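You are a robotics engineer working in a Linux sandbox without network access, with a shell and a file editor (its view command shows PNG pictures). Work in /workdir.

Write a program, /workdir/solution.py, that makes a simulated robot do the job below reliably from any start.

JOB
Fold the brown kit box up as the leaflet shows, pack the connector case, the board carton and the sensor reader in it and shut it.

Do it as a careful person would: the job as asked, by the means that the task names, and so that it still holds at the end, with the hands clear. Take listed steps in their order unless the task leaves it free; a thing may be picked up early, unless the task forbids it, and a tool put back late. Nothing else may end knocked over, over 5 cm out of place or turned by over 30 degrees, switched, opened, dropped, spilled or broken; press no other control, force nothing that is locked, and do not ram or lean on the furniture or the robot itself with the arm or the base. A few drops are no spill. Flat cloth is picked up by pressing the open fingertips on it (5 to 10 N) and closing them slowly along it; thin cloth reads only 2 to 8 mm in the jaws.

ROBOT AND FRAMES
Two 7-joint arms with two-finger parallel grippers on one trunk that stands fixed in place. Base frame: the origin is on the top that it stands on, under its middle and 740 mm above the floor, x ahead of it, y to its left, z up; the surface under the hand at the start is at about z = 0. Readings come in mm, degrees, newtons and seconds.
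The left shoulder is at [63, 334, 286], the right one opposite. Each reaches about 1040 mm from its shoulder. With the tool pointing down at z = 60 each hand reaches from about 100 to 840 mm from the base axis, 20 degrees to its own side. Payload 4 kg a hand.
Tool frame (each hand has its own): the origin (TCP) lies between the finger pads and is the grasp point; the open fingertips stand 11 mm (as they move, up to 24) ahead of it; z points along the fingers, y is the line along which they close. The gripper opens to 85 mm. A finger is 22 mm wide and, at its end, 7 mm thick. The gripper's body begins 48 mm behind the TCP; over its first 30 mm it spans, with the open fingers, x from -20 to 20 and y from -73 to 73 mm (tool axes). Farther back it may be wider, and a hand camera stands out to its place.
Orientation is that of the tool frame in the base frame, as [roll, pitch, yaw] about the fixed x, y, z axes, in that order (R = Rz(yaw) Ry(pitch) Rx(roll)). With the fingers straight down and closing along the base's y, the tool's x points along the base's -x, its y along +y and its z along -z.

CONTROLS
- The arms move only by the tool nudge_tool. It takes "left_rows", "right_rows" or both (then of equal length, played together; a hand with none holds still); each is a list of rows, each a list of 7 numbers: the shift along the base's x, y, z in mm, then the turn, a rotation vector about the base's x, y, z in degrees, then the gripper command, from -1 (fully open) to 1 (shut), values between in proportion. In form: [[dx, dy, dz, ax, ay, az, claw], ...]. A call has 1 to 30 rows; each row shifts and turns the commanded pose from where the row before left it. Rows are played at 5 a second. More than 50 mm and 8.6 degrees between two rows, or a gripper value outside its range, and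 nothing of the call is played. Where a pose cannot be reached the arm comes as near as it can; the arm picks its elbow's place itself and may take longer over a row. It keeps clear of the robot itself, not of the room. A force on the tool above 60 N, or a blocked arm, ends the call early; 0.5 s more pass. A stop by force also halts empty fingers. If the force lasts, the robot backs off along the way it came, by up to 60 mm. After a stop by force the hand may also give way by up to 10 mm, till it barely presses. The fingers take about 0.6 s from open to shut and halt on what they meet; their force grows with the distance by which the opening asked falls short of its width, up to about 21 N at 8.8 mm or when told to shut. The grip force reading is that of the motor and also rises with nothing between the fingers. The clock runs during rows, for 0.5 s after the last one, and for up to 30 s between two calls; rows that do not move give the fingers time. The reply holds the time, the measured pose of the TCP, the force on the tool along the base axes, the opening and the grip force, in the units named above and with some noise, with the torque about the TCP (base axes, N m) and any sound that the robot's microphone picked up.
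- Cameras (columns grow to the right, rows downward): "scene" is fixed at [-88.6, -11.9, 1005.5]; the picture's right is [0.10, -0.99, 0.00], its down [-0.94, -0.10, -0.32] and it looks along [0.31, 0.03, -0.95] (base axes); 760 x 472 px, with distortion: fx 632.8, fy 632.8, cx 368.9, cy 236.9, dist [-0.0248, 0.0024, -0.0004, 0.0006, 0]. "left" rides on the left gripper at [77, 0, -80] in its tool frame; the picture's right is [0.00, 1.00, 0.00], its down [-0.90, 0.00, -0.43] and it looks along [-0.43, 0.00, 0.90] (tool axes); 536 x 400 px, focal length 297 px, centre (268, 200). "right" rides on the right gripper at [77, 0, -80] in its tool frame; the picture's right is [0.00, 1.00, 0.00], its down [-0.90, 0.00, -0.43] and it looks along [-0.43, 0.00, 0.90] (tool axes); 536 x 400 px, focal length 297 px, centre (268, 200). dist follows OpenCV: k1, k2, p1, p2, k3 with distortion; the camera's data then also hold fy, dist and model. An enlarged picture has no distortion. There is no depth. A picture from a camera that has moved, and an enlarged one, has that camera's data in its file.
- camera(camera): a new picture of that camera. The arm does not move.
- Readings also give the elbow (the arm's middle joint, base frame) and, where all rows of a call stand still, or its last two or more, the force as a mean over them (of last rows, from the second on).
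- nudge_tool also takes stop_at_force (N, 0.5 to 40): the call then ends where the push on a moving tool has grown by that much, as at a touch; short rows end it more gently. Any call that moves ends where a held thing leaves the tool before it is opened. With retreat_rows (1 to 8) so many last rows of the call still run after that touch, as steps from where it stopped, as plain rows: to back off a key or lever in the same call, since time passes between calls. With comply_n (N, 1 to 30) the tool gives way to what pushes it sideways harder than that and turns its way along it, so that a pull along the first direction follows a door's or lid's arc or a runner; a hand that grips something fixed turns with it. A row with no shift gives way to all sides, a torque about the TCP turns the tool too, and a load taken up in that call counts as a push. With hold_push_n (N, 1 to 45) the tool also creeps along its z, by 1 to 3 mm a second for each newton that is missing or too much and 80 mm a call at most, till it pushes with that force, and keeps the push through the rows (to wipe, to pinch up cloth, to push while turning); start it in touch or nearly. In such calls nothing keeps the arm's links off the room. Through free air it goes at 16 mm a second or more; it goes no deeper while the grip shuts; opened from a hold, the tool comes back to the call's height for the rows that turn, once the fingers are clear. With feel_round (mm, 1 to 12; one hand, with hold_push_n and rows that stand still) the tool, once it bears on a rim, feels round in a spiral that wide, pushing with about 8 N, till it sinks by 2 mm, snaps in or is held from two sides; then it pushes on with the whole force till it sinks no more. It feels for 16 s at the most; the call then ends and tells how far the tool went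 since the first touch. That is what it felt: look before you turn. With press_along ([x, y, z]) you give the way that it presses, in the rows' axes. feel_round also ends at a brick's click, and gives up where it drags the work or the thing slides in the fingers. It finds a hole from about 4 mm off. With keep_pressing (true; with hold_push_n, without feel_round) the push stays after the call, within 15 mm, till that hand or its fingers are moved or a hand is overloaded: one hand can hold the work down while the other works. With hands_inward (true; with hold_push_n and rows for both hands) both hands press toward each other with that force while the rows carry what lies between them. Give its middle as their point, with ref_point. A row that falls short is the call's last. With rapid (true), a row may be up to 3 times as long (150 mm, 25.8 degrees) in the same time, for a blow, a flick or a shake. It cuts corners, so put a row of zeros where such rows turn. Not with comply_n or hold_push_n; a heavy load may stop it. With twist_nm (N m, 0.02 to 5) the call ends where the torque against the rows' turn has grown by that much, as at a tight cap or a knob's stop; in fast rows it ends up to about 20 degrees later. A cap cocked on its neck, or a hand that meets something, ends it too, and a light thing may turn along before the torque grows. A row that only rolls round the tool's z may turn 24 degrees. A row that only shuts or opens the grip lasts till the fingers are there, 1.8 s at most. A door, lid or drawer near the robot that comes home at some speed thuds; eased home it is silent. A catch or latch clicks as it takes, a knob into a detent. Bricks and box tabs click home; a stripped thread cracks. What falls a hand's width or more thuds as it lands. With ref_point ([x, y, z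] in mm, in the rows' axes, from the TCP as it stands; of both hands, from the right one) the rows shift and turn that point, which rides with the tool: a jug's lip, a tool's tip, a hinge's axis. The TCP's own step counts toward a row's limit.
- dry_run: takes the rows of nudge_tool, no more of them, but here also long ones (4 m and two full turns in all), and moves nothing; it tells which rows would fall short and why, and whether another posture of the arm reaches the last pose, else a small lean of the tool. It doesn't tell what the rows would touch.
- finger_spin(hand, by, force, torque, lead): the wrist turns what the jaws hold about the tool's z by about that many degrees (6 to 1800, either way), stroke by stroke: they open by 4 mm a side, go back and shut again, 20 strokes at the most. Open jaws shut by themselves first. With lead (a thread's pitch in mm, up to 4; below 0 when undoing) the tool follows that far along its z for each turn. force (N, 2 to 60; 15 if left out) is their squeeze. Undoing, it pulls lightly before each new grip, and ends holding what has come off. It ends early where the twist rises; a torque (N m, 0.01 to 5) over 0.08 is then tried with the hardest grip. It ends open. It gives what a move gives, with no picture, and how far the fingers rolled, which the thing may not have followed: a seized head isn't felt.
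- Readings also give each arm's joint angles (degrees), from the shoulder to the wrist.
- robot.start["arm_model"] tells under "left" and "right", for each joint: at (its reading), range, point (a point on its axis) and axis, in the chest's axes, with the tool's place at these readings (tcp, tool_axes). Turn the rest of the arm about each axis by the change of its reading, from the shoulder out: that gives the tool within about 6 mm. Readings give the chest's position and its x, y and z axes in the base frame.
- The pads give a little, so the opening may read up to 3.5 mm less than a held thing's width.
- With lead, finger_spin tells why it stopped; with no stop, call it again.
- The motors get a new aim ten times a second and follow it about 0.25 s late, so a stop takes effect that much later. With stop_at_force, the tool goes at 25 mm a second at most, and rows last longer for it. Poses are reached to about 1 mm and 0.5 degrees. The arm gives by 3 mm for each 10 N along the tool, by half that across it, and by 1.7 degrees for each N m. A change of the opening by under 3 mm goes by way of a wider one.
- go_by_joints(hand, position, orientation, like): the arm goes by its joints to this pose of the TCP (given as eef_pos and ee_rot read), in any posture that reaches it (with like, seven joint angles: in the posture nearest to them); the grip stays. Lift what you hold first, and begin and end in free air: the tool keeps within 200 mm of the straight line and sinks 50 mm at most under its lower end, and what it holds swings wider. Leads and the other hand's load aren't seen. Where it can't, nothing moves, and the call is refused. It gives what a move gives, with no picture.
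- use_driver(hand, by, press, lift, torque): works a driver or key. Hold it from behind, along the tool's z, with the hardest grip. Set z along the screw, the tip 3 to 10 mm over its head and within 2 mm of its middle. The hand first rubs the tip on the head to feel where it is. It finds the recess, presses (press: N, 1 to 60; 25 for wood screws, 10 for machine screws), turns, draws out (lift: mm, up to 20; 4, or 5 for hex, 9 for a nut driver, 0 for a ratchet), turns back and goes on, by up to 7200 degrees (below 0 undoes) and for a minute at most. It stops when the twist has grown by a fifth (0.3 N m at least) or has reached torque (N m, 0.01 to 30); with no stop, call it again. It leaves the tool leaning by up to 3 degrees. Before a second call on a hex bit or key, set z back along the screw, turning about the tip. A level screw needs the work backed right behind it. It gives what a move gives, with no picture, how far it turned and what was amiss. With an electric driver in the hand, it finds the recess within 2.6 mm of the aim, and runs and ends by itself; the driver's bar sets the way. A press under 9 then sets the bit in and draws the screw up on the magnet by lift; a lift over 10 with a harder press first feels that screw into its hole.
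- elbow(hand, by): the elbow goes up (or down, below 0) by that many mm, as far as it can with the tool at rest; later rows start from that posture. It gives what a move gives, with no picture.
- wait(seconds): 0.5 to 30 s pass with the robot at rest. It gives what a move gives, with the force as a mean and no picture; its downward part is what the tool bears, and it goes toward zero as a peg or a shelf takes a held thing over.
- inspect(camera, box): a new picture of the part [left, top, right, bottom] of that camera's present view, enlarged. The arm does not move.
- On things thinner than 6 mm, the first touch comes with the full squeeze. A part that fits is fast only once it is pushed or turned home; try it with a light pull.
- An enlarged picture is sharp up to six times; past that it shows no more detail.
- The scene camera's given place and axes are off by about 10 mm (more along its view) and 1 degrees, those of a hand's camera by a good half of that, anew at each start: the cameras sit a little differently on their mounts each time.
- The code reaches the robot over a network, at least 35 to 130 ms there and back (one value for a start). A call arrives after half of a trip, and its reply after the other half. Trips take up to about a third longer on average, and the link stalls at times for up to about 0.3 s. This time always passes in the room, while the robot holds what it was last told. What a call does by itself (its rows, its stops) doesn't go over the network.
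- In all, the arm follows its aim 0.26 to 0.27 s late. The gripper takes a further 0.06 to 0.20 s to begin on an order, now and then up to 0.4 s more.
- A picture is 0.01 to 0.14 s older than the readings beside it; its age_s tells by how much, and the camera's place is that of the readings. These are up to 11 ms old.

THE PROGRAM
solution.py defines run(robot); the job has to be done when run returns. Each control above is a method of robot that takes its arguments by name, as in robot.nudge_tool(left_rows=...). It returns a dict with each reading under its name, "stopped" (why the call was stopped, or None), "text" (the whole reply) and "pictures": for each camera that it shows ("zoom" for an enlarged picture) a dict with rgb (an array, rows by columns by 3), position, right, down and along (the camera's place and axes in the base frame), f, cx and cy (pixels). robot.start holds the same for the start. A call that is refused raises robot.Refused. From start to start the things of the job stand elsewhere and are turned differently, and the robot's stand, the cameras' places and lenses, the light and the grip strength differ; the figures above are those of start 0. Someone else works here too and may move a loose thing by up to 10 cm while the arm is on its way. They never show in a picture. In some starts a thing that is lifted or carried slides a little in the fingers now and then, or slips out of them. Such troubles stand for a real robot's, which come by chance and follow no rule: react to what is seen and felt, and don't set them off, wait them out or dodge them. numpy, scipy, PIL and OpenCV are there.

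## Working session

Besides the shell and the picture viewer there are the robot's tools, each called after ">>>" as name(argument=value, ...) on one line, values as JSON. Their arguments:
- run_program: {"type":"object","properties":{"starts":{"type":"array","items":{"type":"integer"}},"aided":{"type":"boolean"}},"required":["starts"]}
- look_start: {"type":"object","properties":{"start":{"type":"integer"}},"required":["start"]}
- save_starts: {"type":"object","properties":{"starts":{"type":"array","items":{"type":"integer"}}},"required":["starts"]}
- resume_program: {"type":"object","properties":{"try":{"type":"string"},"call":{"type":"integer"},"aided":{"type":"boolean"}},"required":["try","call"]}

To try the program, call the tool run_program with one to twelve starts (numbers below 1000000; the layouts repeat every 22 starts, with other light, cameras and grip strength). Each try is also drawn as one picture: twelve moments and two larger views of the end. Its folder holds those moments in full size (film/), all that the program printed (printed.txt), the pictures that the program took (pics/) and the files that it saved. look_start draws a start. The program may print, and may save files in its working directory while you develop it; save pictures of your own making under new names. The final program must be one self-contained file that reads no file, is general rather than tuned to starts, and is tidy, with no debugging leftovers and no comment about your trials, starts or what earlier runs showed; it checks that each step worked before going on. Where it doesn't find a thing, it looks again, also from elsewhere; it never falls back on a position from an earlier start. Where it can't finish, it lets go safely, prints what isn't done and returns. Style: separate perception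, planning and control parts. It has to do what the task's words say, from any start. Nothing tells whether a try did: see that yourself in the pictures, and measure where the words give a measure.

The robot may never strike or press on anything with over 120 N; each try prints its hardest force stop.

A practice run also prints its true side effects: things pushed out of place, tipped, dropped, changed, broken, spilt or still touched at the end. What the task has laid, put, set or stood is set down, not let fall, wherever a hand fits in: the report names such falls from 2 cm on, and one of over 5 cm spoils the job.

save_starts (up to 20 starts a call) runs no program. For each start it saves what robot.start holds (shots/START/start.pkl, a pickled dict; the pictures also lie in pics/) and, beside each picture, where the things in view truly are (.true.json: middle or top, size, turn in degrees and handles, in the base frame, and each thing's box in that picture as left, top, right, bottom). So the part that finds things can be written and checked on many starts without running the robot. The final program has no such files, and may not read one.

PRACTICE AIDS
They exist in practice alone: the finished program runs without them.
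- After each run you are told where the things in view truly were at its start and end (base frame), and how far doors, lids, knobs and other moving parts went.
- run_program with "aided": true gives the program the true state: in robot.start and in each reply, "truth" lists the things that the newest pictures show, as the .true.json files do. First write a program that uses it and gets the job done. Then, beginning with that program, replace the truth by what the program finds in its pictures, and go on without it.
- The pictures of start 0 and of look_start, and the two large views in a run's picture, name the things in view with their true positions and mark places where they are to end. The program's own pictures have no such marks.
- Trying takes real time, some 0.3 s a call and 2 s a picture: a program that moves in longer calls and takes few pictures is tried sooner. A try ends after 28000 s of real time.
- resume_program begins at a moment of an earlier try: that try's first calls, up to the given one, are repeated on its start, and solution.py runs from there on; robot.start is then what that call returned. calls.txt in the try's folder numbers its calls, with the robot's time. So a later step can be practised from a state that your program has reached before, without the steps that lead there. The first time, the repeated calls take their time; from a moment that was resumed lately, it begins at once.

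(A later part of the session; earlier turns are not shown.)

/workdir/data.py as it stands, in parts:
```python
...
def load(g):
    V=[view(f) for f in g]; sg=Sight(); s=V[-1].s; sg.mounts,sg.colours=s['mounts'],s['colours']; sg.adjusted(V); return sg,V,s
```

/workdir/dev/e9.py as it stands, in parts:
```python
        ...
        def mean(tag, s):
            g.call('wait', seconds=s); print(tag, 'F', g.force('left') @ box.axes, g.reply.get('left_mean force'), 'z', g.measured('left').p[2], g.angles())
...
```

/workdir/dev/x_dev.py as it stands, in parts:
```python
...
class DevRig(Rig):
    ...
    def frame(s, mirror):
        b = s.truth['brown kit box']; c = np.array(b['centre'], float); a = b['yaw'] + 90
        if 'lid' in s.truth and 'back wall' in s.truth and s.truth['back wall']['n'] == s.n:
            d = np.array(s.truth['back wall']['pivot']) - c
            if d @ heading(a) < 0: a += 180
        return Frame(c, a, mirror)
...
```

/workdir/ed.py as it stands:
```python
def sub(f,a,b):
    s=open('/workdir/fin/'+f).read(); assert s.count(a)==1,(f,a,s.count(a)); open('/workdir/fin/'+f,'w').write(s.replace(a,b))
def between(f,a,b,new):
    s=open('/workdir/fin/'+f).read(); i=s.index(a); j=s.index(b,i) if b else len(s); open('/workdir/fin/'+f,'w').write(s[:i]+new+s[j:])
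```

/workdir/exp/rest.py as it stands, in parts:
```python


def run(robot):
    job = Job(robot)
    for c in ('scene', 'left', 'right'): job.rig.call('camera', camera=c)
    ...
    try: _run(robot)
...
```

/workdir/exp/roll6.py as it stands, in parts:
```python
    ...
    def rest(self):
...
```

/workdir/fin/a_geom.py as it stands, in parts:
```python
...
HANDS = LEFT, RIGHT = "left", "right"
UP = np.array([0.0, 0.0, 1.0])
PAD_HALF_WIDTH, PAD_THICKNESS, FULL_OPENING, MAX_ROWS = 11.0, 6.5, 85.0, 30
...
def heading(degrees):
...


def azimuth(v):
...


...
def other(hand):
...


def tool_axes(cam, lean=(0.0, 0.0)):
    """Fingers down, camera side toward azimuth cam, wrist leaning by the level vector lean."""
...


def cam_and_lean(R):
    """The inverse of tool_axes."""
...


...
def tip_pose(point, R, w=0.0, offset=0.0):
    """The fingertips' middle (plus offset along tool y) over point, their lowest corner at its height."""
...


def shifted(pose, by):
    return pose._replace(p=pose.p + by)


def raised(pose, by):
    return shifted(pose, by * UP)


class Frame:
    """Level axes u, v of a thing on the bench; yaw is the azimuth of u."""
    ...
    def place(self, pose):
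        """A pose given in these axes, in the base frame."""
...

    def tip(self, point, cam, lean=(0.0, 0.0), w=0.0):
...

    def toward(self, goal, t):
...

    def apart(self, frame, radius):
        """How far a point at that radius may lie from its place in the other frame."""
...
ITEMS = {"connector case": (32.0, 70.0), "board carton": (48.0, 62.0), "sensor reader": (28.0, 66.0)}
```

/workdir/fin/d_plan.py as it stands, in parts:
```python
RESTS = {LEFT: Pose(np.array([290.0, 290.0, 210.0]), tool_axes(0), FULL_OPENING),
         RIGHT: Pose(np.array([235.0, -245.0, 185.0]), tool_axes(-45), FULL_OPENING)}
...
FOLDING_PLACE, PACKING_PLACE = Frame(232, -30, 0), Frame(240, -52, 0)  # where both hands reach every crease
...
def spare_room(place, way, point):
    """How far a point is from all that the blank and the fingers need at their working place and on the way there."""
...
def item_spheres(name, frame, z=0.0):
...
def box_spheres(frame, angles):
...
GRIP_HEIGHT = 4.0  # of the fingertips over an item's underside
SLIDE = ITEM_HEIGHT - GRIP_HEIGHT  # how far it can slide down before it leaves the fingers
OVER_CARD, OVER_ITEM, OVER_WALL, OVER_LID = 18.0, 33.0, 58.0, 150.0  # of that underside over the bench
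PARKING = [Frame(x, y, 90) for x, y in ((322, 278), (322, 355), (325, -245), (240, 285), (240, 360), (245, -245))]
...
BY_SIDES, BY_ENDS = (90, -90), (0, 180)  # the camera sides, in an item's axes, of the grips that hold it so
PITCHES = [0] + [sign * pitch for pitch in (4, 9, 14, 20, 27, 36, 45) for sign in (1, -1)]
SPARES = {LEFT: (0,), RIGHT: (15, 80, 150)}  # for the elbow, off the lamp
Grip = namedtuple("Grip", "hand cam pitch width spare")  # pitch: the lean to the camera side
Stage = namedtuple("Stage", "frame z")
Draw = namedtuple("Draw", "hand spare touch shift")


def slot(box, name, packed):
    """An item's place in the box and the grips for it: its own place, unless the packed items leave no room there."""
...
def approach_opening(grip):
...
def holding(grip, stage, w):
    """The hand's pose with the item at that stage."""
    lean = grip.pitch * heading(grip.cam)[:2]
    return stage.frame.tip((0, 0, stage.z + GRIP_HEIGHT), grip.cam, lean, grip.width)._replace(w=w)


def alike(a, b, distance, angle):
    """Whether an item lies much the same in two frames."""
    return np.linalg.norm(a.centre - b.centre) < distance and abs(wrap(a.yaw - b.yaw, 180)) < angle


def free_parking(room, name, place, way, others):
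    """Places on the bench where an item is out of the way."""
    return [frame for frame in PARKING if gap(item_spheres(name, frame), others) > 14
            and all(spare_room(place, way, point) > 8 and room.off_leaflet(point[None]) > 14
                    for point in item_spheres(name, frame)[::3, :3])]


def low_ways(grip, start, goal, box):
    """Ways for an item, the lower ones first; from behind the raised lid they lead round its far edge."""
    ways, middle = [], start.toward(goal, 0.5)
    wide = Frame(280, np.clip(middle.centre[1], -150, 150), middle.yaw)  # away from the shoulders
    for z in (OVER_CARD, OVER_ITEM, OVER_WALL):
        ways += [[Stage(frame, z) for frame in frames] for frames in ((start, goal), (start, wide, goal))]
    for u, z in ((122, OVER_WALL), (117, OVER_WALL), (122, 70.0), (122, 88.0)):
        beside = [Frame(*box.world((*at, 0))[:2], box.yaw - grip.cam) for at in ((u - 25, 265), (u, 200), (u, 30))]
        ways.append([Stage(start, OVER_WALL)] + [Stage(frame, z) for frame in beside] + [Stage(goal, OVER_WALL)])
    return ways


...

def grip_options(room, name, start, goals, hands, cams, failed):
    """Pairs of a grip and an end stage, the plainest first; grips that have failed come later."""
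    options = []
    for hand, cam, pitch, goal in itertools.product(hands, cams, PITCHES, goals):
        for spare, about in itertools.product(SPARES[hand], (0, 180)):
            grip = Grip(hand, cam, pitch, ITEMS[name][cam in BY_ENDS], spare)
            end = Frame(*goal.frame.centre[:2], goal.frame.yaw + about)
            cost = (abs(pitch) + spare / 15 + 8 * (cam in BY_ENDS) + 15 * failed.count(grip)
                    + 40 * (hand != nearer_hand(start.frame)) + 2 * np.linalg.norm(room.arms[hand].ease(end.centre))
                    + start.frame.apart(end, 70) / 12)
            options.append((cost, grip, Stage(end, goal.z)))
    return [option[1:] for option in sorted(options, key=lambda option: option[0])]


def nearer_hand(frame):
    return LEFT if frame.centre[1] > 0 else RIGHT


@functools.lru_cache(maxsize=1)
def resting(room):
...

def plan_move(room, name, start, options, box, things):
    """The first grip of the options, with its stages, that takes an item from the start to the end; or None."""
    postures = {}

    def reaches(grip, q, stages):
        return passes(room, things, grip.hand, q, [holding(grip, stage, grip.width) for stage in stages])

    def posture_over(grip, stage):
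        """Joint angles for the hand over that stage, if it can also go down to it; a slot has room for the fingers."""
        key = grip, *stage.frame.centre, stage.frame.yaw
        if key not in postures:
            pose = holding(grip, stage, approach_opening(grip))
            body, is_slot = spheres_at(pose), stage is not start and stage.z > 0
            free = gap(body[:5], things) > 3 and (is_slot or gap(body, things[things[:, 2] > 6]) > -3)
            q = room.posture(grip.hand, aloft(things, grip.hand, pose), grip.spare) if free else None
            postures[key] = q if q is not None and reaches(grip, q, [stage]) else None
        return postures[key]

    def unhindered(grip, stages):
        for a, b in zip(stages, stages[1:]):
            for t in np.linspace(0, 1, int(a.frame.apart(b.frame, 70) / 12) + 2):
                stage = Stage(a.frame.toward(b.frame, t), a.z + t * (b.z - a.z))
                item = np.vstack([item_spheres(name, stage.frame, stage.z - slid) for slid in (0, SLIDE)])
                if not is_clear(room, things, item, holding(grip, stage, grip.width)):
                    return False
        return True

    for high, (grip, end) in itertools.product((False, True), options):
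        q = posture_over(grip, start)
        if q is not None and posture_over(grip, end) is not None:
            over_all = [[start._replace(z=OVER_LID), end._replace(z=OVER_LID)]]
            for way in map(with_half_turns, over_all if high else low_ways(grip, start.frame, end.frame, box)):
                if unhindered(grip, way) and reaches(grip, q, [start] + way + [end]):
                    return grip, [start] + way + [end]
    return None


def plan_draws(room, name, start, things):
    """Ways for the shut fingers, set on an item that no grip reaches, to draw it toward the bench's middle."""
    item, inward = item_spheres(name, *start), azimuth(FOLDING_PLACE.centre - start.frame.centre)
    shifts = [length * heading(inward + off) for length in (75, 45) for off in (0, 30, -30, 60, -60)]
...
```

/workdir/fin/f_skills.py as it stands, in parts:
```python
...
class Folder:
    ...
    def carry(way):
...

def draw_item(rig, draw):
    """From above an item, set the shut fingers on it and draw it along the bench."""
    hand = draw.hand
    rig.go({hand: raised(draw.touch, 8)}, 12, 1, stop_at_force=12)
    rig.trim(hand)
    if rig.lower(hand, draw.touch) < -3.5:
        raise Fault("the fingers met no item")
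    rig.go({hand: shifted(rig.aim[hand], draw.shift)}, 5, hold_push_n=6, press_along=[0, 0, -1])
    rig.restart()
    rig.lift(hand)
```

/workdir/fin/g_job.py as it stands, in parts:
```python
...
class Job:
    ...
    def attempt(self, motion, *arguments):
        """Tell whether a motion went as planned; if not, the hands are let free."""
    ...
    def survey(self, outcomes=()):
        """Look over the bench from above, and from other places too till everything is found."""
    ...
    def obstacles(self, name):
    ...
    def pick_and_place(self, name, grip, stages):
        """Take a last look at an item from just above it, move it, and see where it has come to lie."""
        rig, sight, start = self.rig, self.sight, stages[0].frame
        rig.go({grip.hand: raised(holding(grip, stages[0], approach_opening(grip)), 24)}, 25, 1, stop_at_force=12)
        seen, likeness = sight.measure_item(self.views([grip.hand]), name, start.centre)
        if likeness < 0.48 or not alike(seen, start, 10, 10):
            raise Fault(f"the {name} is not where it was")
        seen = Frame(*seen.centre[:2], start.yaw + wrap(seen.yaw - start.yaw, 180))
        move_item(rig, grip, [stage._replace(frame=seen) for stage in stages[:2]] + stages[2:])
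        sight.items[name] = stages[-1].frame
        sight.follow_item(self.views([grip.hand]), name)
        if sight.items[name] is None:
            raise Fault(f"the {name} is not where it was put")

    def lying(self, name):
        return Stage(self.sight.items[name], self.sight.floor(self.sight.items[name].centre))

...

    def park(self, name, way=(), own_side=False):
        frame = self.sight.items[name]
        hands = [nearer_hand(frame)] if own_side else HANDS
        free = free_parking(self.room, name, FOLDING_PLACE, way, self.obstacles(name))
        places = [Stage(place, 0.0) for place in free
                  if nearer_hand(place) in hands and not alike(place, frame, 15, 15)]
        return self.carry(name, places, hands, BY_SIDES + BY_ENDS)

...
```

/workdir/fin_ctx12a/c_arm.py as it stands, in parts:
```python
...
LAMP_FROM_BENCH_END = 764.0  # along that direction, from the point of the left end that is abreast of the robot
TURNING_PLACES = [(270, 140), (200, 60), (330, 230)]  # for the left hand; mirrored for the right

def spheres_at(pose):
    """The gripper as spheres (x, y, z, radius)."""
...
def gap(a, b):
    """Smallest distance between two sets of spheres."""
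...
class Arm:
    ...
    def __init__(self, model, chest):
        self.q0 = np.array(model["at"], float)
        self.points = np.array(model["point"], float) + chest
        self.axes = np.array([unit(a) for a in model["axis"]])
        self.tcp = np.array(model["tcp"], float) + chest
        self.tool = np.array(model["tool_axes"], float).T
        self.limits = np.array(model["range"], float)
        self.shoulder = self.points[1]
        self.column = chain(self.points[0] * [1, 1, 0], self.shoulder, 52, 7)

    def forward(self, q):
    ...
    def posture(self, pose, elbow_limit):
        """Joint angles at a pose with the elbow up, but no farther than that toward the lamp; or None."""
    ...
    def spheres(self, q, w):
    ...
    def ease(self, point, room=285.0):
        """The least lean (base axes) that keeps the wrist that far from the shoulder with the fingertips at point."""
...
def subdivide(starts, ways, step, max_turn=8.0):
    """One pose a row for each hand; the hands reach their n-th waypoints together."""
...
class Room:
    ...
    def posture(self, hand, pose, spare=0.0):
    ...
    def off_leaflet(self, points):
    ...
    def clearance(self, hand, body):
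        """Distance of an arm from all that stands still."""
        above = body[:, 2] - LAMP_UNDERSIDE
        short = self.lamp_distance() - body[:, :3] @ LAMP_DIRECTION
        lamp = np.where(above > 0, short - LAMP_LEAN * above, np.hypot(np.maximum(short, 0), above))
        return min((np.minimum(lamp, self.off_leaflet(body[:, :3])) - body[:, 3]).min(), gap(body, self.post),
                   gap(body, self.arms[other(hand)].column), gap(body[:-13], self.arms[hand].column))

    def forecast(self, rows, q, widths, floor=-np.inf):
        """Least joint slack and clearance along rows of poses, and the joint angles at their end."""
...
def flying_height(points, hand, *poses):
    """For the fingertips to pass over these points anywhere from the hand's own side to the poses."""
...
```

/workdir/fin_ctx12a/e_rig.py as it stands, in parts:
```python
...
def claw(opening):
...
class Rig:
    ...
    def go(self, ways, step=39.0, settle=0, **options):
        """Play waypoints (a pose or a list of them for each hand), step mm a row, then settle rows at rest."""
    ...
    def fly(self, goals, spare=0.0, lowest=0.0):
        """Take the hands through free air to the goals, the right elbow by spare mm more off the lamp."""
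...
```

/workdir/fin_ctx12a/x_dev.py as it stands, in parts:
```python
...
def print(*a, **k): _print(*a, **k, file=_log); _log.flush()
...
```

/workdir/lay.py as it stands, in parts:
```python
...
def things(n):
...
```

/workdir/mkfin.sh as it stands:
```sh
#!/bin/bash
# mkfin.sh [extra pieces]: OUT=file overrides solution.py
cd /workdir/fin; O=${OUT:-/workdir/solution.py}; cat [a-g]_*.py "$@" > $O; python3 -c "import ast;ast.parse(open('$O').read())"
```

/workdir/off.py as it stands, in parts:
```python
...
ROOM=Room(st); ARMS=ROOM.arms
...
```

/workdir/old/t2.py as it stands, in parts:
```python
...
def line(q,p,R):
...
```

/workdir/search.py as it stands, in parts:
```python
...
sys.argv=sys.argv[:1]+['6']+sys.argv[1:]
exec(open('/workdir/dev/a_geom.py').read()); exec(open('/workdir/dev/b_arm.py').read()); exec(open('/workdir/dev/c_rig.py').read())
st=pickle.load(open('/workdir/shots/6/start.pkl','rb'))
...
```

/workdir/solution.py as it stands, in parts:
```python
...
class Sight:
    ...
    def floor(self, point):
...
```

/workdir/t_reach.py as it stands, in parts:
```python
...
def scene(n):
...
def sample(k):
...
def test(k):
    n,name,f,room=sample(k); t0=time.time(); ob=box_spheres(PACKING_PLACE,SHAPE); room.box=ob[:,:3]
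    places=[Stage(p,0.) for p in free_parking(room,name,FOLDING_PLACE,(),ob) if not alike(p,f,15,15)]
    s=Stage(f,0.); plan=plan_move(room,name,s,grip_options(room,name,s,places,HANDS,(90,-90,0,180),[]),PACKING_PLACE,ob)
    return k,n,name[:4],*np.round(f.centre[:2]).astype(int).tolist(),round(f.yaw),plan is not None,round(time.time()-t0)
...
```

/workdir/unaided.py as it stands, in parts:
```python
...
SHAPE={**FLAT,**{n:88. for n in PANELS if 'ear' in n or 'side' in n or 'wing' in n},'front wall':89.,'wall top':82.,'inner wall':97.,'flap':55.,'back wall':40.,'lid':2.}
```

```bash
cd /workdir && grep -E "draw_item:|^  #18[0-9]|^  #19[0-3]| ! |move " runs/077_start119/log.txt | sed 's/^ *//; s/stopped in row.*//' | cut -c1-210 | tail -36; ls runs/077_start119/pics/*.png | awk -F/ '{print $NF}' | head -12 | tr '\n' ' '; python3 - <<'E'
import pickle,glob,cv2,numpy as np
F=sorted(glob.glob('runs/077_start119/shot*.pkl'))
for f in F:
    d=pickle.load(open(f,'rb'))
    if d['n'] in (8,11,16,17) or 182<d['n']<187 or d['n']>230: cv2.imwrite('v/s%03d.png'%d['n'],np.asarray(d['pic']['rgb'])[...,::-1]); print(d['n'],d['cam'],np.round(d['pic']['position']),end=';')
E
```

```text
#24 t946 draw_item:1714 r F0 0 1 w0 z19.2 conn=(66 280 8 y-25) 
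#25 t950 draw_item:1716 r F-3 3 6 w0 z2.3 conn=(68 279 9 y-28)
#26 t951 draw_item:1718 r F-1 0 0 w0 z42.4 
#50 t1035 draw_item:1712 r F0 0 0 w0 z27.7 
#51 t1036 draw_item:1714 r F-1 0 1 w0 z19.3 conn=(68 279 8 y-28) 
#52 t1040 draw_item:1716 r F-1 3 5 w0 z2.4 conn=(68 278 9 y-28)
#53 t1041 draw_item:1718 r F0 1 0 w0 z43.1 
#77 t1124 draw_item:1712 r F0 0 0 w0 z28.6 
#78 t1126 draw_item:1714 r F0 0 1 w0 z19.5 conn=(68 278 8 y-28) 
#79 t1130 draw_item:1716 r F-3 3 5 w0 z2.3 conn=(69 278 9 y-28)
#80 t1131 draw_item:1718 r F0 0 1 w0 z43.5 
#104 t1209 draw_item:1712 r F0 0 0 w0 z28.4 
#105 t1211 draw_item:1714 r F0 -1 0 w0 z19.4 conn=(69 278 8 y-28) 
#106 t1214 draw_item:1716 r F-2 3 5 w0 z2.3 conn=(71 277 9 y-31)
#107 t1216 draw_item:1718 r F1 0 -1 w0 z43.1 
#129 t1300 draw_item:1712 r F-1 0 0 w0 z27.2 
#130 t1302 draw_item:1714 r F-1 0 2 w0 z19.1 conn=(71 277 8 y-31) 
#131 t1305 draw_item:1716 r F-2 2 6 w0 z2.3 conn=(75 274 9 y-34)
#132 t1306 draw_item:1718 r F-1 1 0 w0 z43.7 
#155 t1388 draw_item:1712 r F1 0 0 w0 z28.9 
#156 t1390 draw_item:1714 r F0 1 1 w0 z19.5 conn=(75 274 8 y-34) 
#157 t1393 draw_item:1716 r F-2 2 6 w0 z2.3 conn=(87 265 9 y-41)
#158 t1394 draw_item:1718 r F0 1 0 w0 z44.8 
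#180 t1467 attempt:1781 l F0 0 0 w85 z94.1 r F0 0 0 w85 z173.4  left hand out of reach, approached as far as the arm can: row 2 (row 2: the arm would meet the robot's body; short by 13.0 mm and 0.0 degrees)
#181 t1470 withdraw:1338 l F0 0 0 w85 z155.1 
#182 t1474 attempt:1781 l F0 0 0 w85 z83.3 r F0 0 0 w85 z174.6 
#183 t1477 pick_and_place:1847 l F-1 0 0 w85 z36.9 
move left 0 45 70.0 0 z18 n4 86 269 > 322 355
#185 t1479 move_item:1691 l F0 0 0 w85 z12.6 
#186 t1481 move_item:1692 l F0 1 0 w70 z7.9 conn=(89 268 9 y-41)
#187 t1482 carry:1686 l F-1 -1 0 w70 z16.8 conn=(89 268 17 y-41) left hand out of reach, approached as far as the arm can: row 1 (row 1: the arm would meet the robot's body; short by 9.0 mm and 0.0 degrees)
#188 t1484 move_item:1703 l F0 0 1 w70 z7.8 conn=(89 267 9 y-41) 
#189 t1485 withdraw:1334 l F0 1 0 w78 z10.3 
#190 t1486 withdraw:1338 l F0 -1 -1 w78 z20.5  left hand out of reach, approached as far as the arm can: row 3 (row 3: the arm would meet the robot's body; short by 5.0 mm and 0.0 degrees)
#191 t1488 attempt:1781 l F0 0 0 w78 z20.4 r F-1 0 1 w85 z188.7  left hand out of reach, approached as far as the arm can: row 1 (row 1: the arm would meet the robot's body; short by 36.0 mm and 0.0 degrees)
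#192 t1488 withdraw:1338 l F0 -1 0 w78 z20.4  left hand out of reach, approached as far as the arm can: row 1 (row 1: the arm would meet the robot's body; short by 5.0 mm and 0.0 degrees)
447_right.png 448_scene.png 449_left.png 450_right.png 455_left.png 456_right.png 458_left.png 459_right.png 464_left.png 465_right.png 483_left.png 484_right.png 8 left [185. 171. 380.];11 left [251.  94. 370.];16 left [327. 171. 370.];17 right [ 327. -110.  369.];184 left [181. 182.  50.];233 left [297.  90. 370.];234 right [ 297. -200.  368.];
```

```bash
cd /workdir && python3 - <<'E'
import pickle,glob,cv2,numpy as np
from off import *
im=cv2.imread('v/s011.png'); cv2.imwrite('v/g1.png',im[130:330,330:536])
im=cv2.imread('v/s008.png'); cv2.imwrite('v/g2.png',im[0:200,300:506])
im=cv2.imread('v/s184.png'); cv2.imwrite('v/g3.png',im[:,70:470])
for f in sorted(glob.glob('runs/077_start119/shot*.pkl')):
    d=pickle.load(open(f,'rb'))
    if d['n'] in (184,) or 191<d['n']<200: print(d['n'],d['q']['left'],d['pose']['left'][0],cam_and_lean(d['pose']['left'][1]))
d=pickle.load(open('runs/077_start119/shot184.pkl','rb')); b=ARMS['left'].spheres(d['q']['left'],85); print(gap(b,ROOM.post), gap(b[:-13],ARMS['left'].column)); P=ARMS['left'].forward(d['q']['left'])[2]; print(P)
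print(d['truth']['connector case'])
E
python3 mont.py 3 400 v/g1.png v/g2.png v/g3.png; grep -h "robot's body" runs/0[5-7]*/log.txt | wc -l; grep -l "robot's body" runs/0[5-7]*/log.txt
```

```text
184 [ 46.9  45.5  -1.2 134.7  -4.3  44.7  -1.6] [ 98.3 255.7  47.9] (-42.165685982434844, array([ 33.1, -30.4]))
193 [ 45.   48.2  -1.4 135.9  -4.6  40.8  -0.8] [ 95.5 261.3  33.8] (-40.817565879102226, array([ 34. , -29.2]))
194 [ 45.   48.2  -1.4 135.9  -4.6  40.8  -0.8] [ 95.5 261.3  33.8] (-40.817565879102226, array([ 34. , -29.2]))
197 [ 45.1  48.2  -1.4 135.9  -4.6  40.8  -0.8] [ 95.5 261.3  33.8] (-40.817565879102226, array([ 34. , -29.2]))
198 [ 45.1  48.2  -1.4 135.9  -4.6  40.8  -0.8] [ 95.5 261.3  33.8] (-40.817565879102226, array([ 34. , -29.2]))
145.34160329131942 16.670113923966923
[[ 60.1 330.  157.6]
 [ 64.  333.7 285.9]
 [171.2 228.4 433.4]
 [269.  114.6 580.9]
 [261.6 108.8 372.6]
 [260.  107.8 266.7]
 [172.7 187.8 148.2]]
{'name': 'connector case', 'centre': [87.0, 265.0, 9.0], 'size': [32.0, 70.0, 17.0], 'yaw': -41.0, 'tilt': 0, 'foot_top_z': [0.0, 17.0], 'n': 184}
7
runs/077_start119/log.txt
```

View /workdir/v/a.png

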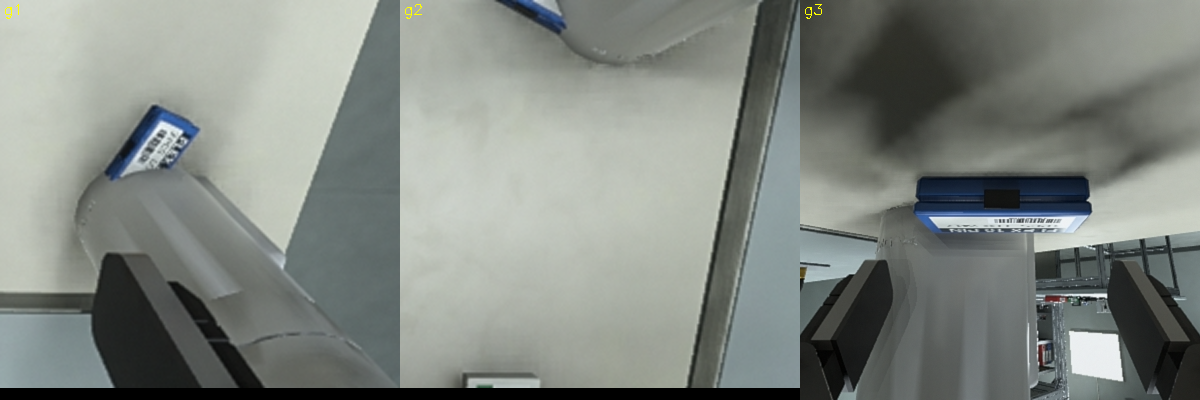

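```bash
cd /workdir && cat > exp/probe.py <<'E'


def run(robot):
    job = Job(robot); rig, room = job.rig, job.room; room.leaflet = Frame(420, 0, 0); room.bench_end = 410.
    out = []
    for hand, side, az, lean, camoff in [(LEFT, 1, -45, 45, 0), (LEFT, 1, -45, 45, 90), (LEFT, 1, 0, 36, 0), (LEFT, 1, -60, 30, 0), (LEFT, 1, -30, 55, 90), (RIGHT, 1, -70, 20, 90), (RIGHT, 1, -70, 30, 0), (RIGHT, -1, 45, 45, 0)]:
        col = np.array([60., 330. * side, 0]); d = heading(az); R = tool_axes(az + camoff, lean * d[:2])
        a = tip_pose(col + 190 * d + 150 * UP, R, 48.)
        try: rig.fly({hand: a, other(hand): RESTS[other(hand)]})
        except Fault as f: print('nofly', hand, az, lean, camoff, f); continue
        for w in (48., 85.):
            rig.go({hand: a._replace(w=w)}, settle=3); line = []
            for z in (4, 28, 60, 100):
                b, c = tip_pose(col + 190 * d + z * UP, R, w), tip_pose(col + 30 * d + z * UP, R, w)
                rows = [[*map(float, b.p - a.p), 0, 0, 0, claw(w)]] + [[*map(float, (c.p - b.p) / 8), 0, 0, 0, claw(w)]] * 8
                t = robot.dry_run(**{hand + '_rows': rows})['text']
                m = re.search(r"row (\d+)\D*?: ([^;]*); short by ([\d.]+)", t)
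                if not m: line.append(t[:150]); continue
                r = 190 - 20 * (int(m.group(1)) - 1) + float(m.group(3)); p = tip_pose(col + r * d + z * UP, R, w)
                line.append('z%d r%d gap%d %s' % (z, r, gap(spheres_at(p), room.arms[LEFT if side > 0 else RIGHT].column), m.group(2)[-10:])); out.append((hand, side, p, m.group(2)))
            print(hand, side, az, lean, camoff, w, line)
    print(t); pickle.dump([(h, s, tuple(p), m) for h, s, p, m in out], open('probe.pkl', 'wb'))
E
./mkfin.sh x_dev.py ../exp/probe.py
```

```text
(no output)
```

>>> run_program(starts=[7])

```text
start 7: the program ran to its end; ended at 104 s after 102 calls; force stops 0; side effects: none; picture: runs/078_start7/film.png
truly, at the start (base frame, mm): brown kit box middle [167.0, 18.0, 2.0], turned -2.0 degrees; connector case middle [320.0, 218.0, 9.0], turned -154.0 degrees; brown kit box inside top [167.0, 19.0, 3.0], turned -2.0 degrees; board carton middle [239.0, 339.0, 9.0], turned 129.0 degrees; sensor reader middle [242.0, -243.0, 9.0], turned 148.0 degrees; box leaflet middle [514.0, 119.0, 133.0], turned -92.0 degrees; brown kit box right side middle [263.0, 14.0, 2.0], turned to 0.0 degrees (shut 90.0, open 0.0); brown kit box right front ear middle [260.0, -63.0, 2.0], turned to -0.0 degrees (shut 90.0, open 0.0); brown kit box right back ear middle [266.0, 89.0, 2.0], turned to 0.0 degrees (shut 90.0, open 0.0); brown kit box right lid wing middle [259.0, 164.0, 2.0], turned to 0.0 degrees (shut 90.0, open 0.0); brown kit box front wall middle [164.0, -59.0, 2.0], turned to -0.0 degrees (shut 90.0, open 0.0); brown kit box wall top middle [163.0, -81.0, 2.0], turned to -0.0 degrees (shut 90.0, open 0.0); brown kit box back wall middle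 [170.0, 94.0, 2.0], turned to -0.0 degrees (shut 90.0, open 0.0); brown kit box inner wall middle [162.0, -104.0, 2.0], turned to 0.0 degrees (shut 90.0, open 0.0); brown kit box lid middle [173.0, 165.0, 2.0], turned to -0.0 degrees (shut 90.0, open 0.0); brown kit box left side middle [71.0, 21.0, 2.0], turned to 0.0 degrees (shut 90.0, open 0.0)
truly, at the end (base frame, mm): brown kit box middle [167.0, 18.0, 2.0], turned -2.0 degrees; connector case middle [320.0, 218.0, 9.0], turned -154.0 degrees; brown kit box inside top [167.0, 19.0, 3.0], turned -2.0 degrees; board carton middle [239.0, 339.0, 9.0], turned 129.0 degrees; sensor reader middle [242.0, -243.0, 9.0], turned 148.0 degrees; brown kit box inner wall middle [162.0, -104.0, 2.0], turned to 0.0 degrees (shut 90.0, open 0.0); brown kit box wall top middle [163.0, -81.0, 2.0], turned to -0.0 degrees (shut 90.0, open 0.0); brown kit box front wall middle [164.0, -59.0, 2.0], turned to -0.0 degrees (shut 90.0, open 0.0); brown kit box right front ear middle [260.0, -63.0, 2.0], turned to -0.0 degrees (shut 90.0, open 0.0); brown kit box lid flap middle [175.0, 231.0, 2.0], turned to 0.0 degrees (shut 90.0, open 0.0); brown kit box right lid wing middle [259.0, 164.0, 2.0], turned to 0.0 degrees (shut 90.0, open 0.0); brown kit box left front ear middle [68.0, -56.0, 2.0], turned to -0.0 degrees (shut 90.0, open 0.0); brown kit box right side middle [263.0, 14.0, 2.0], turned to 0.0 degrees (shut 90.0, open 0.0); brown kit box lid middle [173.0, 165.0, 2.0], turned to -0.0 degrees (shut 90.0, open 0.0); brown kit box right back ear middle [266.0, 89.0, 2.0], turned to 0.0 degrees (shut 90.0, open 0.0); brown kit box left side middle [71.0, 21.0, 2.0], turned to 0.0 degrees (shut 90.0, open 0.0)
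truly, parts that move: brown kit box right side turns from 90 (shut) to 0 (open) degrees: 0 at the start, 0 to 0 on the way, 0 at the end; brown kit box right front ear turns from 90 (shut) to 0 (open) degrees: -0 at the start, -0 to -0 on the way, -0 at the end; brown kit box right back ear turns from 90 (shut) to 0 (open) degrees: 0 at the start, 0 to 0 on the way, 0 at the end; brown kit box right lid wing turns from 90 (shut) to 0 (open) degrees: 0 at the start, 0 to 0 on the way, 0 at the end; brown kit box front wall turns from 90 (shut) to 0 (open) degrees: -0 at the start, -0 to -0 on the way, -0 at the end; brown kit box wall top turns from 90 (shut) to 0 (open) degrees: -0 at the start, -0 to -0 on the way, -0 at the end; brown kit box back wall turns from 90 (shut) to 0 (open) degrees: -0 at the start, -0 to -0 on the way, -0 at the end; brown kit box inner wall turns from 90 (shut) to 0 (open) degrees: 0 at the start, 0 to 0 on the way, 0 at the end
```

```bash
cd /workdir && grep -v "^  #" runs/078_start7/log.txt | cut -c1-700; cat runs/078_start7/printed.txt | tail -5
```

```text
left 1 -45 45 0 48.0 ["z4 r46 gap0 bot's body", "z28 r60 gap9 bot's body", "z60 r59 gap10 bot's body", "z100 r59 gap11 bot's body"]
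left 1 -45 45 0 85.0 ["z4 r34 gap0 bot's body", "z28 r48 gap7 bot's body", "z60 r46 gap8 bot's body", "z100 r46 gap8 bot's body"]
left 1 -45 45 90 48.0 ["z4 r76 gap1 bot's body", "z28 r76 gap4 bot's body", "z60 r77 gap3 bot's body", "z100 r78 gap4 bot's body"]
left 1 -45 45 90 85.0 ["z4 r90 gap4 bot's body", "z28 r90 gap2 bot's body", "z60 r89 gap2 bot's body", "z100 r90 gap5 bot's body"]
left 1 0 36 0 48.0 ['z4 r52 gap3  shoulder)', "z28 r63 gap10 bot's body", "z60 r62 gap11 bot's body", "z100 r63 gap12 bot's body"]
left 1 0 36 0 85.0 ['z4 r49 gap10  shoulder)', 'z28 r51 gap8  shoulder)', 'z60 r49 gap9  shoulder)', "z100 r49 gap9 bot's body"]
left 1 -60 30 0 48.0 ['z4 r76 gap23  shoulder)', 'z28 r74 gap20  shoulder)', 'z60 r66 gap15  shoulder)', "z100 r61 gap11 bot's body"]
left 1 -60 30 0 85.0 ['z4 r79 gap33  shoulder)', 'z28 r79 gap31  shoulder)', 'z60 r74 gap28  shoulder)', 'z100 r59 gap15  shoulder)']
left 1 -30 55 90 48.0 ["z4 r74 gap4 bot's body", "z28 r74 gap5 bot's body", "z60 r75 gap7 bot's body", "z100 r75 gap5 bot's body"]
left 1 -30 55 90 85.0 ["z4 r84 gap3 bot's body", "z28 r84 gap5 bot's body", "z60 r84 gap3 bot's body", "z100 r85 gap5 bot's body"]
right 1 -70 20 90 48.0 ["z4 r90 gap0 bot's body", "z28 r90 gap0 bot's body", "z60 r89 gap-1 bot's body", "z100 r90 gap0 bot's body"]
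right 1 -70 20 90 85.0 ["z4 r106 gap-1 bot's body", "z28 r106 gap-5 bot's body", "z60 r107 gap-1 bot's body", "z100 r107 gap1 bot's body"]
right 1 -70 30 0 48.0 ["z4 r49 gap0 bot's body", "z28 r59 gap6 bot's body", "z60 r59 gap9 bot's body", 'z100 r60 gap10  other arm']
right 1 -70 30 0 85.0 ["z4 r52 gap7 bot's body", "z28 r53 gap6 bot's body", "z60 r53 gap7 bot's body", 'z100 r56 gap12  other arm']
right -1 45 45 0 48.0 ["z4 r47 gap0 bot's body", "z28 r60 gap8 bot's body", "z60 r60 gap10 bot's body", "z100 r60 gap11 bot's body"]
right -1 45 45 0 85.0 ["z4 r35 gap1 bot's body", "z28 r48 gap7 bot's body", "z60 r47 gap8 bot's body", "z100 r47 gap8 bot's body"]
right hand would fall short: row 9 (row 9: the arm would meet the robot's body; short by 17.0 mm and 0.0 degrees; no clear posture reaches the last pose from here)
```

```bash
cd /workdir
python3 - <<'E'
from ed import *
sub('a_geom.py','''def shifted(pose, by):
    return pose._replace(p=pose.p + by)


def raised(pose, by):
    return shifted(pose, by * UP)
''','''def raised(pose, by):
    return pose._replace(p=pose.p + by * UP)
''')
between('f_skills.py','\n\ndef draw_item',None,'')
sub('c_arm.py','self.shoulder, 52, 7)','self.shoulder, 46, 13)')
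sub('c_arm.py','''        return min((np.minimum(lamp, self.off_leaflet(body[:, :3])) - body[:, 3]).min(), gap(body, self.post),
                   gap(body, self.arms[other(hand)].column), gap(body[:-13], self.arms[hand].column))''',
'''        columns = min(gap(body, self.arms[other(hand)].column), gap(body[:-13], self.arms[hand].column))
        return min((np.minimum(lamp, self.off_leaflet(body[:, :3])) - body[:, 3]).min(), gap(body, self.post),
                   columns - COLUMN_MARGIN)''')
sub('c_arm.py','TURNING_PLACES =','COLUMN_MARGIN = 13.0  # that the controller keeps from the arms\' upright first links\nTURNING_PLACES =')
sub('d_plan.py','''Grip = namedtuple("Grip", "hand cam pitch width spare")  # pitch: the lean to the camera side
Stage = namedtuple("Stage", "frame z")
Draw = namedtuple("Draw", "hand spare touch shift")
''','''Stage = namedtuple("Stage", "frame z")
# pitch, shift: the lean, and the step from the item's middle, to the camera side; roll: the lean across that
Grip = namedtuple("Grip", "hand cam pitch shift roll width spare")
CENTRED, ANYHOW = [(0, 0)], list(itertools.product((0, -0.6, 0.6, -0.95, 0.95), (0, -1, 1)))  # shares of shift, roll
''')
between('d_plan.py','    lean = grip.pitch','def alike','''    lean = grip.pitch * heading(grip.cam) + grip.roll * heading(grip.cam + 90)
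    point = grip.shift * heading(grip.cam) + (stage.z + GRIP_HEIGHT) * UP
    return stage.frame.tip(point, grip.cam, lean[:2], grip.width)._replace(w=w)


''')
between('d_plan.py','def free_parking','def low_ways','''def free_parking(room, name, place, way, others):
    """Places on the bench where an item is out of the way."""
    return [frame for frame in PARKING if gap(item_spheres(name, frame), others) > 14
            and all(spare_room(place, way, point) > 8 and room.off_leaflet(point[None]) > 14
                    for point in item_spheres(name, frame)[::3, :3])]


def free_nearby(name, frame, others):
    """Places a little way from an item toward the bench's middle."""
    inward = azimuth(FOLDING_PLACE.centre - frame.centre)
    places = [Frame(*(frame.centre + 80 * heading(inward + off))[:2], frame.yaw) for off in (0, 35, -35, 70, -70)]
    return [place for place in places if gap(item_spheres(name, place), others) > 20]


''')
between('d_plan.py','def grip_options','def nearer_hand','''def grip_options(room, name, start, goals, hands, cams, holds, failed):
    """Pairs of a grip and an end stage, the plainest first; grips that have failed come later."""
    options = []
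    for hand, cam, pitch, (shift, roll), goal in itertools.product(hands, cams, PITCHES, holds, goals):
        width, length = ITEMS[name][::-1] if cam in BY_ENDS else ITEMS[name]
        for spare, about in itertools.product(SPARES[hand], (0, 180)):
            grip = Grip(hand, cam, pitch, shift * length / 2, roll * np.degrees(8 / width), width, spare)
            end = Frame(*goal.frame.centre[:2], goal.frame.yaw + about)
            cost = (abs(pitch) + abs(grip.shift) + abs(grip.roll) + spare / 15 + 8 * (cam in BY_ENDS)
                    + 15 * failed.count(grip) + 40 * (hand != nearer_hand(start.frame))
                    + 2 * np.linalg.norm(room.arms[hand].ease(end.centre)) + start.frame.apart(end, 70) / 12)
            options.append((cost, grip, Stage(end, goal.z)))
    return [option[1:] for option in sorted(options, key=lambda option: option[0])]


''')
between('d_plan.py','@functools.lru_cache(maxsize=1)',None,'''def plan_move(room, name, start, options, box, things):
    """The first grip of the options, with its stages, that takes an item from the start to the end; or None."""
    resting, postures = {hand: room.posture(hand, RESTS[hand]) for hand in HANDS}, {}

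    def above(grip, stage):
        pose = holding(grip, stage, approach_opening(grip))
        return raised(pose, flying_height(things, grip.hand, pose) + 10)

    def passes(grip, q, stages):
        way = [holding(grip, stage, grip.width) for stage in stages] + [above(grip, stages[-1])]
        rows = subdivide({grip.hand: above(grip, stages[0])}, {grip.hand: way}, 35.0)
        slack, clearance, _ = room.forecast(rows, {**resting, grip.hand: q}, dict.fromkeys(HANDS, FULL_OPENING), 2)
        return slack > 2 and clearance > 2

    def posture_over(grip, stage):
        """Joint angles for the hand over that stage, if it can also go down to it; a slot has room for the fingers."""
        key = grip, *stage.frame.centre, stage.frame.yaw
        if key not in postures:
            body, is_slot = spheres_at(holding(grip, stage, approach_opening(grip))), stage is not start and stage.z > 0
            free = gap(body[:5], things) > 3 and (is_slot or gap(body, things[things[:, 2] > 6]) > -3)
            q = room.posture(grip.hand, above(grip, stage), grip.spare) if free else None
            postures[key] = q if q is not None and passes(grip, q, [stage]) else None
        return postures[key]

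    def unhindered(grip, stages):
        for a, b in zip(stages, stages[1:]):
            for t in np.linspace(0, 1, int(a.frame.apart(b.frame, 70) / 12) + 2):
                stage = Stage(a.frame.toward(b.frame, t), a.z + t * (b.z - a.z))
                item = np.vstack([item_spheres(name, stage.frame, stage.z - slid) for slid in (0, SLIDE)])
                if (room.off_leaflet(item[:, :3]).min() < 12 or gap(item, room.post) < 8
                        or gap(np.vstack([item, spheres_at(holding(grip, stage, grip.width))]), things) < 3):
                    return False
        return True

    for high, (grip, end) in itertools.product((False, True), options):
        q = posture_over(grip, start)
        if q is not None and posture_over(grip, end) is not None:
            over_all = [[start._replace(z=OVER_LID), end._replace(z=OVER_LID)]]
            for way in map(with_half_turns, over_all if high else low_ways(grip, start.frame, end.frame, box)):
                if unhindered(grip, way) and passes(grip, q, [start] + way + [end]):
                    return grip, [start] + way + [end]
    return None
''')
between('g_job.py','    def lying','    def park','''    def carry(self, name, goals, hands, cams, holds=CENTRED):
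        """Try to move an item to one of the goals; tell whether there was a way."""
        sight = self.sight
        start = Stage(sight.items[name], sight.floor(sight.items[name].centre))
        for _ in range(8):
            options = grip_options(self.room, name, start, goals, hands, cams, holds, self.failed_grips)
            plan = plan_move(self.room, name, start, options, sight.box, self.obstacles(name))
            if plan is None:
                break
            grip, stages = plan
            above, idle = raised(holding(grip, start, approach_opening(grip)), 70), other(grip.hand)
            if not self.attempt(self.rig.fly, {grip.hand: above, idle: RESTS[idle]}, grip.spare):
                self.failed_grips.append(grip)
                continue
            if not self.attempt(self.pick_and_place, name, grip, stages):
                self.failed_grips.append(grip)
                sight.items[name] = None
                self.survey()
            return True
        return False

    def draw_out(self, name):
        """Take an item out of a corner by whatever part of it can be reached."""
        places = [Stage(place, 0.0) for place in free_nearby(name, self.sight.items[name], self.obstacles(name))]
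        return self.carry(name, places, HANDS, BY_SIDES + BY_ENDS, ANYHOW)

''')
sub('g_job.py','if likeness < 0.48 or','if likeness < (0.33 if grip.shift else 0.48) or')
E
./mkfin.sh && awk 'length>120' solution.py
sed -i 's/(90,-90,0,180),\[\])/(90,-90,0,180),CENTRED,[])/' t_reach.py
cat > t_draw.py <<'E'
from t_reach import *
def td(k):
    n,name,f,room=sample(k) if k>=0 else (9,'connector case',Frame(66,280,-25),scene(9)[0]); ob=box_spheres(PACKING_PLACE,SHAPE); room.box=ob[:,:3]; out=[k,n,name[:4],f.centre[:2].round()]
    for i in range(2):
        t0=time.time(); s=Stage(f,0.); d=plan_move(room,name,s,grip_options(room,name,s,[Stage(p,0.) for p in free_nearby(name,f,ob)],HANDS,(90,-90,0,180),ANYHOW,[]),PACKING_PLACE,ob)
        if d is None: return out+['NONE',round(time.time()-t0)]
        f=d[1][-1].frame; out+=[d[0].hand[0],np.round(d[0][1:]),f.centre[:2].round(),'%ds'%(time.time()-t0)]
        places=[Stage(p,0.) for p in free_parking(room,name,FOLDING_PLACE,(),ob) if not alike(p,f,15,15)]; s=Stage(f,0.)
        if plan_move(room,name,s,grip_options(room,name,s,places,HANDS,(90,-90,0,180),CENTRED,[]),PACKING_PLACE,ob): return out+['OK']
    return out+['STUCK']
if __name__=='__main__':
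    K=[-1]+[r[0] for r in pickle.load(open('/tmp/reach.pkl','rb')) if not r[-2]]
    for r in Pool(2).map(td,K,1): print(*r)
E
time python3 t_draw.py
```

```text
-1 9 conn [ 66. 280.] r [-90.  14.  33.  14.  32.  15.] [ 13. 220.] 39s OK
13 19 sens [ 279. -414.] r [ 0. 27.  0.  0. 66. 15.] [ 351. -378.] 25s OK
42 17 boar [ 38. 219.] r [90.  4.  0.  0. 48. 15.] [ 87. 156.] 7s OK
51 6 conn [ 21. 262.] l [ 90. -36.   0.  14.  32.   0.] [-24. 196.] 33s OK
70 14 boar [102. 301.] r [180.  27.  23.   0.  62.  15.] [169. 257.] 32s OK
113 6 conn [ 36. 218.] r [-90.   4.   0.   0.  32.  15.] [ 85. 155.] 6s OK
117 2 sens [ 117. -297.] r [ 0. 36. 13.  0. 66. 15.] [ 197. -301.] 26s OK
131 10 sens [ 152. -256.] r [ 90.  20.   0. -16.  28.  15.] [ 217. -209.] 12s OK
223 7 sens [ 211. -303.] r [ 90. -27.   0.   0.  28.  15.] [ 288. -282.] 8s OK
226 19 sens [ 325. -354.] r [ 90.   9. -20.   0.  28.  15.] [ 351. -279.] 21s r [-90.   4.   0.   0.  28.  80.] [ 316. -207.] 7s OK
229 9 conn [  4. 260.] r [-90.  14.   0.  14.  32.  15.] [  8. 180.] 14s OK
242 16 conn [111. 364.] l [90. 36. 33.  0. 32.  0.] [191. 359.] 40s OK
350 7 sens [ 174. -258.] r [-90.  27.   0.   0.  28.  15.] [ 235. -206.] 8s OK
360 19 sens [ 399. -302.] r [  0.   4.   0.   0.  66. 150.] [ 321. -318.] 23s OK
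365 2 sens [ 100. -327.] r [-90.  45.  31.   0.  28.  15.] [ 180. -333.] 32s OK
real	4m17.108s
user	8m10.363s
sys	0m1.453s
```

```bash
cd /workdir && python3 - <<'E'
from ed import *
sub('d_plan.py','if gap(item_spheres(name, place), others) > 20]','if place.centre[0] > 0 and gap(item_spheres(name, place), others) > 20]')
E
./mkfin.sh x_dev.py y_log.py ../exp/rest.py
```

```text
(no output)
```

>>> resume_program(try="075_start119", call=402, aided=true)

```text
start 119: the program ran to its end; ended at 1004 s after 47 calls; force stops 0; side effects: none; picture: runs/079_start119/film.png
truly, at the start (base frame, mm): brown kit box middle [147.0, 15.0, 2.0], turned -106.0 degrees; connector case middle [65.0, 210.0, 9.0], turned -24.0 degrees; brown kit box inside top [149.0, 14.0, 3.0], turned -106.0 degrees; board carton middle [283.0, 220.0, 9.0], turned 156.0 degrees; sensor reader middle [23.0, -122.0, 9.0], turned 32.0 degrees; box leaflet middle [498.0, 42.0, 133.0], turned -94.0 degrees; brown kit box lid flap middle [352.0, -46.0, 2.0], turned to 0.0 degrees (shut 90.0, open 0.0); brown kit box left lid wing middle [315.0, 55.0, 2.0], turned to 0.0 degrees (shut 90.0, open 0.0); brown kit box lid middle [289.0, -27.0, 2.0], turned to -0.0 degrees (shut 90.0, open 0.0); brown kit box left back ear middle [247.0, 85.0, 2.0], turned to 0.0 degrees (shut 90.0, open 0.0); brown kit box right lid wing middle [267.0, -110.0, 2.0], turned to 0.0 degrees (shut 90.0, open 0.0); brown kit box back wall middle [221.0, -7.0, 2.0], turned to -0.0 degrees (shut 90.0, open 0.0); brown kit box right back ear middle [193.0, -98.0, 2.0], turned to 0.0 degrees (shut 90.0, open 0.0); brown kit box left side middle [175.0, 107.0, 2.0], turned to 0.0 degrees (shut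 90.0, open 0.0); brown kit box right side middle [120.0, -77.0, 2.0], turned to 0.0 degrees (shut 90.0, open 0.0)
truly, at the end (base frame, mm): brown kit box middle [239.0, -49.0, 2.0], turned -1.0 degrees; connector case middle [66.0, 280.0, 9.0], turned -25.0 degrees; brown kit box inside top [239.0, -47.0, 3.0], turned -1.0 degrees; board carton middle [324.0, 278.0, 9.0], turned 90.0 degrees; sensor reader middle [325.0, -247.0, 9.0], turned 90.0 degrees; brown kit box lid flap middle [242.0, 104.0, 115.0], turned to 58.1 degrees (shut 90.0, open 0.0); brown kit box left lid wing middle [169.0, 67.0, 74.0], turned to 87.5 degrees (shut 90.0, open 0.0); brown kit box lid middle [241.0, 74.0, 63.0], turned to 11.1 degrees (shut 90.0, open 0.0); brown kit box right lid wing middle [314.0, 64.0, 74.0], turned to 87.4 degrees (shut 90.0, open 0.0); brown kit box wall top middle [238.0, -103.0, 41.0], turned to 82.1 degrees (shut 90.0, open 0.0); brown kit box left back ear middle [185.0, 8.0, 22.0], turned to 82.4 degrees (shut 90.0, open 0.0); brown kit box front wall middle [238.0, -106.0, 21.0], turned to 89.3 degrees (shut 90.0, open 0.0); brown kit box back wall middle [240.0, 23.0, 13.0], turned to 36.3 degrees (shut 90.0, open 0.0); brown kit box inner wall middle [238.0, -99.0, 22.0], turned to 96.8 degrees (shut 90.0, open 0.0); brown kit box right back ear middle [295.0, 6.0, 21.0], turned to 83.0 degrees (shut 90.0, open 0.0); brown kit box right front ear middle [290.0, -104.0, 21.0], turned to 89.5 degrees (shut 90.0, open 0.0)
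truly, parts that move: brown kit box lid flap turns from 90 (shut) to 0 (open) degrees: 0 at the start, 0 to 58.1 on the way, 58.1 at the end; brown kit box left lid wing turns from 90 (shut) to 0 (open) degrees: 0 at the start, 0 to 87.5 on the way, 87.5 at the end; brown kit box lid turns from 90 (shut) to 0 (open) degrees: -0 at the start, -0 to 11.1 on the way, 11.1 at the end; brown kit box left back ear turns from 90 (shut) to 0 (open) degrees: 0 at the start, 0 to 82.4 on the way, 82.4 at the end; brown kit box right lid wing turns from 90 (shut) to 0 (open) degrees: 0 at the start, 0 to 87.4 on the way, 87.4 at the end; brown kit box back wall turns from 90 (shut) to 0 (open) degrees: -0 at the start, -0 to 36.3 on the way, 36.3 at the end; brown kit box right back ear turns from 90 (shut) to 0 (open) degrees: 0 at the start, 0 to 83 on the way, 83 at the end; brown kit box left side turns from 90 (shut) to 0 (open) degrees: 0 at the start, 0 to 88.2 on the way, 88.2 at the end
```

```bash
cd /workdir; sed 's/^ *//' runs/079_start119/log.txt | cut -c1-190 | awk '/^>|failed|Stopped|END|!|see (low|conn|LOST|moved)|^move|carry:|move_item:.*=|shut:.*=/' | head -90
```

```text
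see LOST None n149 s0.15
see LOST None n225 s0.13
see LOST None n351 s0.13
Stopped: not found: box. Not done: find the things; pack the connector case; pack the board carton; pack the sensor reader; shut the lid and tuck its flap in.
END #47 t1004 real 124 b=0 FW=89 WT=82 IW=97 BW=36 L=11 F=58 fs=89 fw=87 fbe=83 ffe=90 ns=88 nw=88 nbe=82 nfe=90
```

```bash
cd /workdir && python3 - <<'E'
import pickle,cv2,numpy as np
for r in ('077','079'):
    for n in (8,9,11):
        d=pickle.load(open(f'runs/{r}_start119/shot{n:03d}.pkl','rb')); cv2.imwrite(f'v/r{r}_{n:02d}.png',np.asarray(d['pic']['rgb'])[...,::-1]); print(r,n,np.round(d['pic']['position'],1),d['pic']['f'],np.asarray(d['pic']['rgb']).mean((0,1)).round())
E
python3 mont.py 3 400 'v/r077_*.png' 'v/r079_*.png'
```

```text
077 8 [185.4 170.7 380.1] 297.0 [136. 138. 130.]
077 9 [ 185.  -109.2  378.4] 297.0 [138. 134. 120.]
077 11 [250.8  94.  370.2] 297.0 [143. 147. 140.]
079 8 [184.8 169.8 379.6] 297.0 [138. 141. 132.]
079 9 [ 185.5 -110.5  378.6] 297.0 [143. 139. 125.]
079 11 [250.5  93.5 369.7] 297.0 [142. 147. 140.]
```

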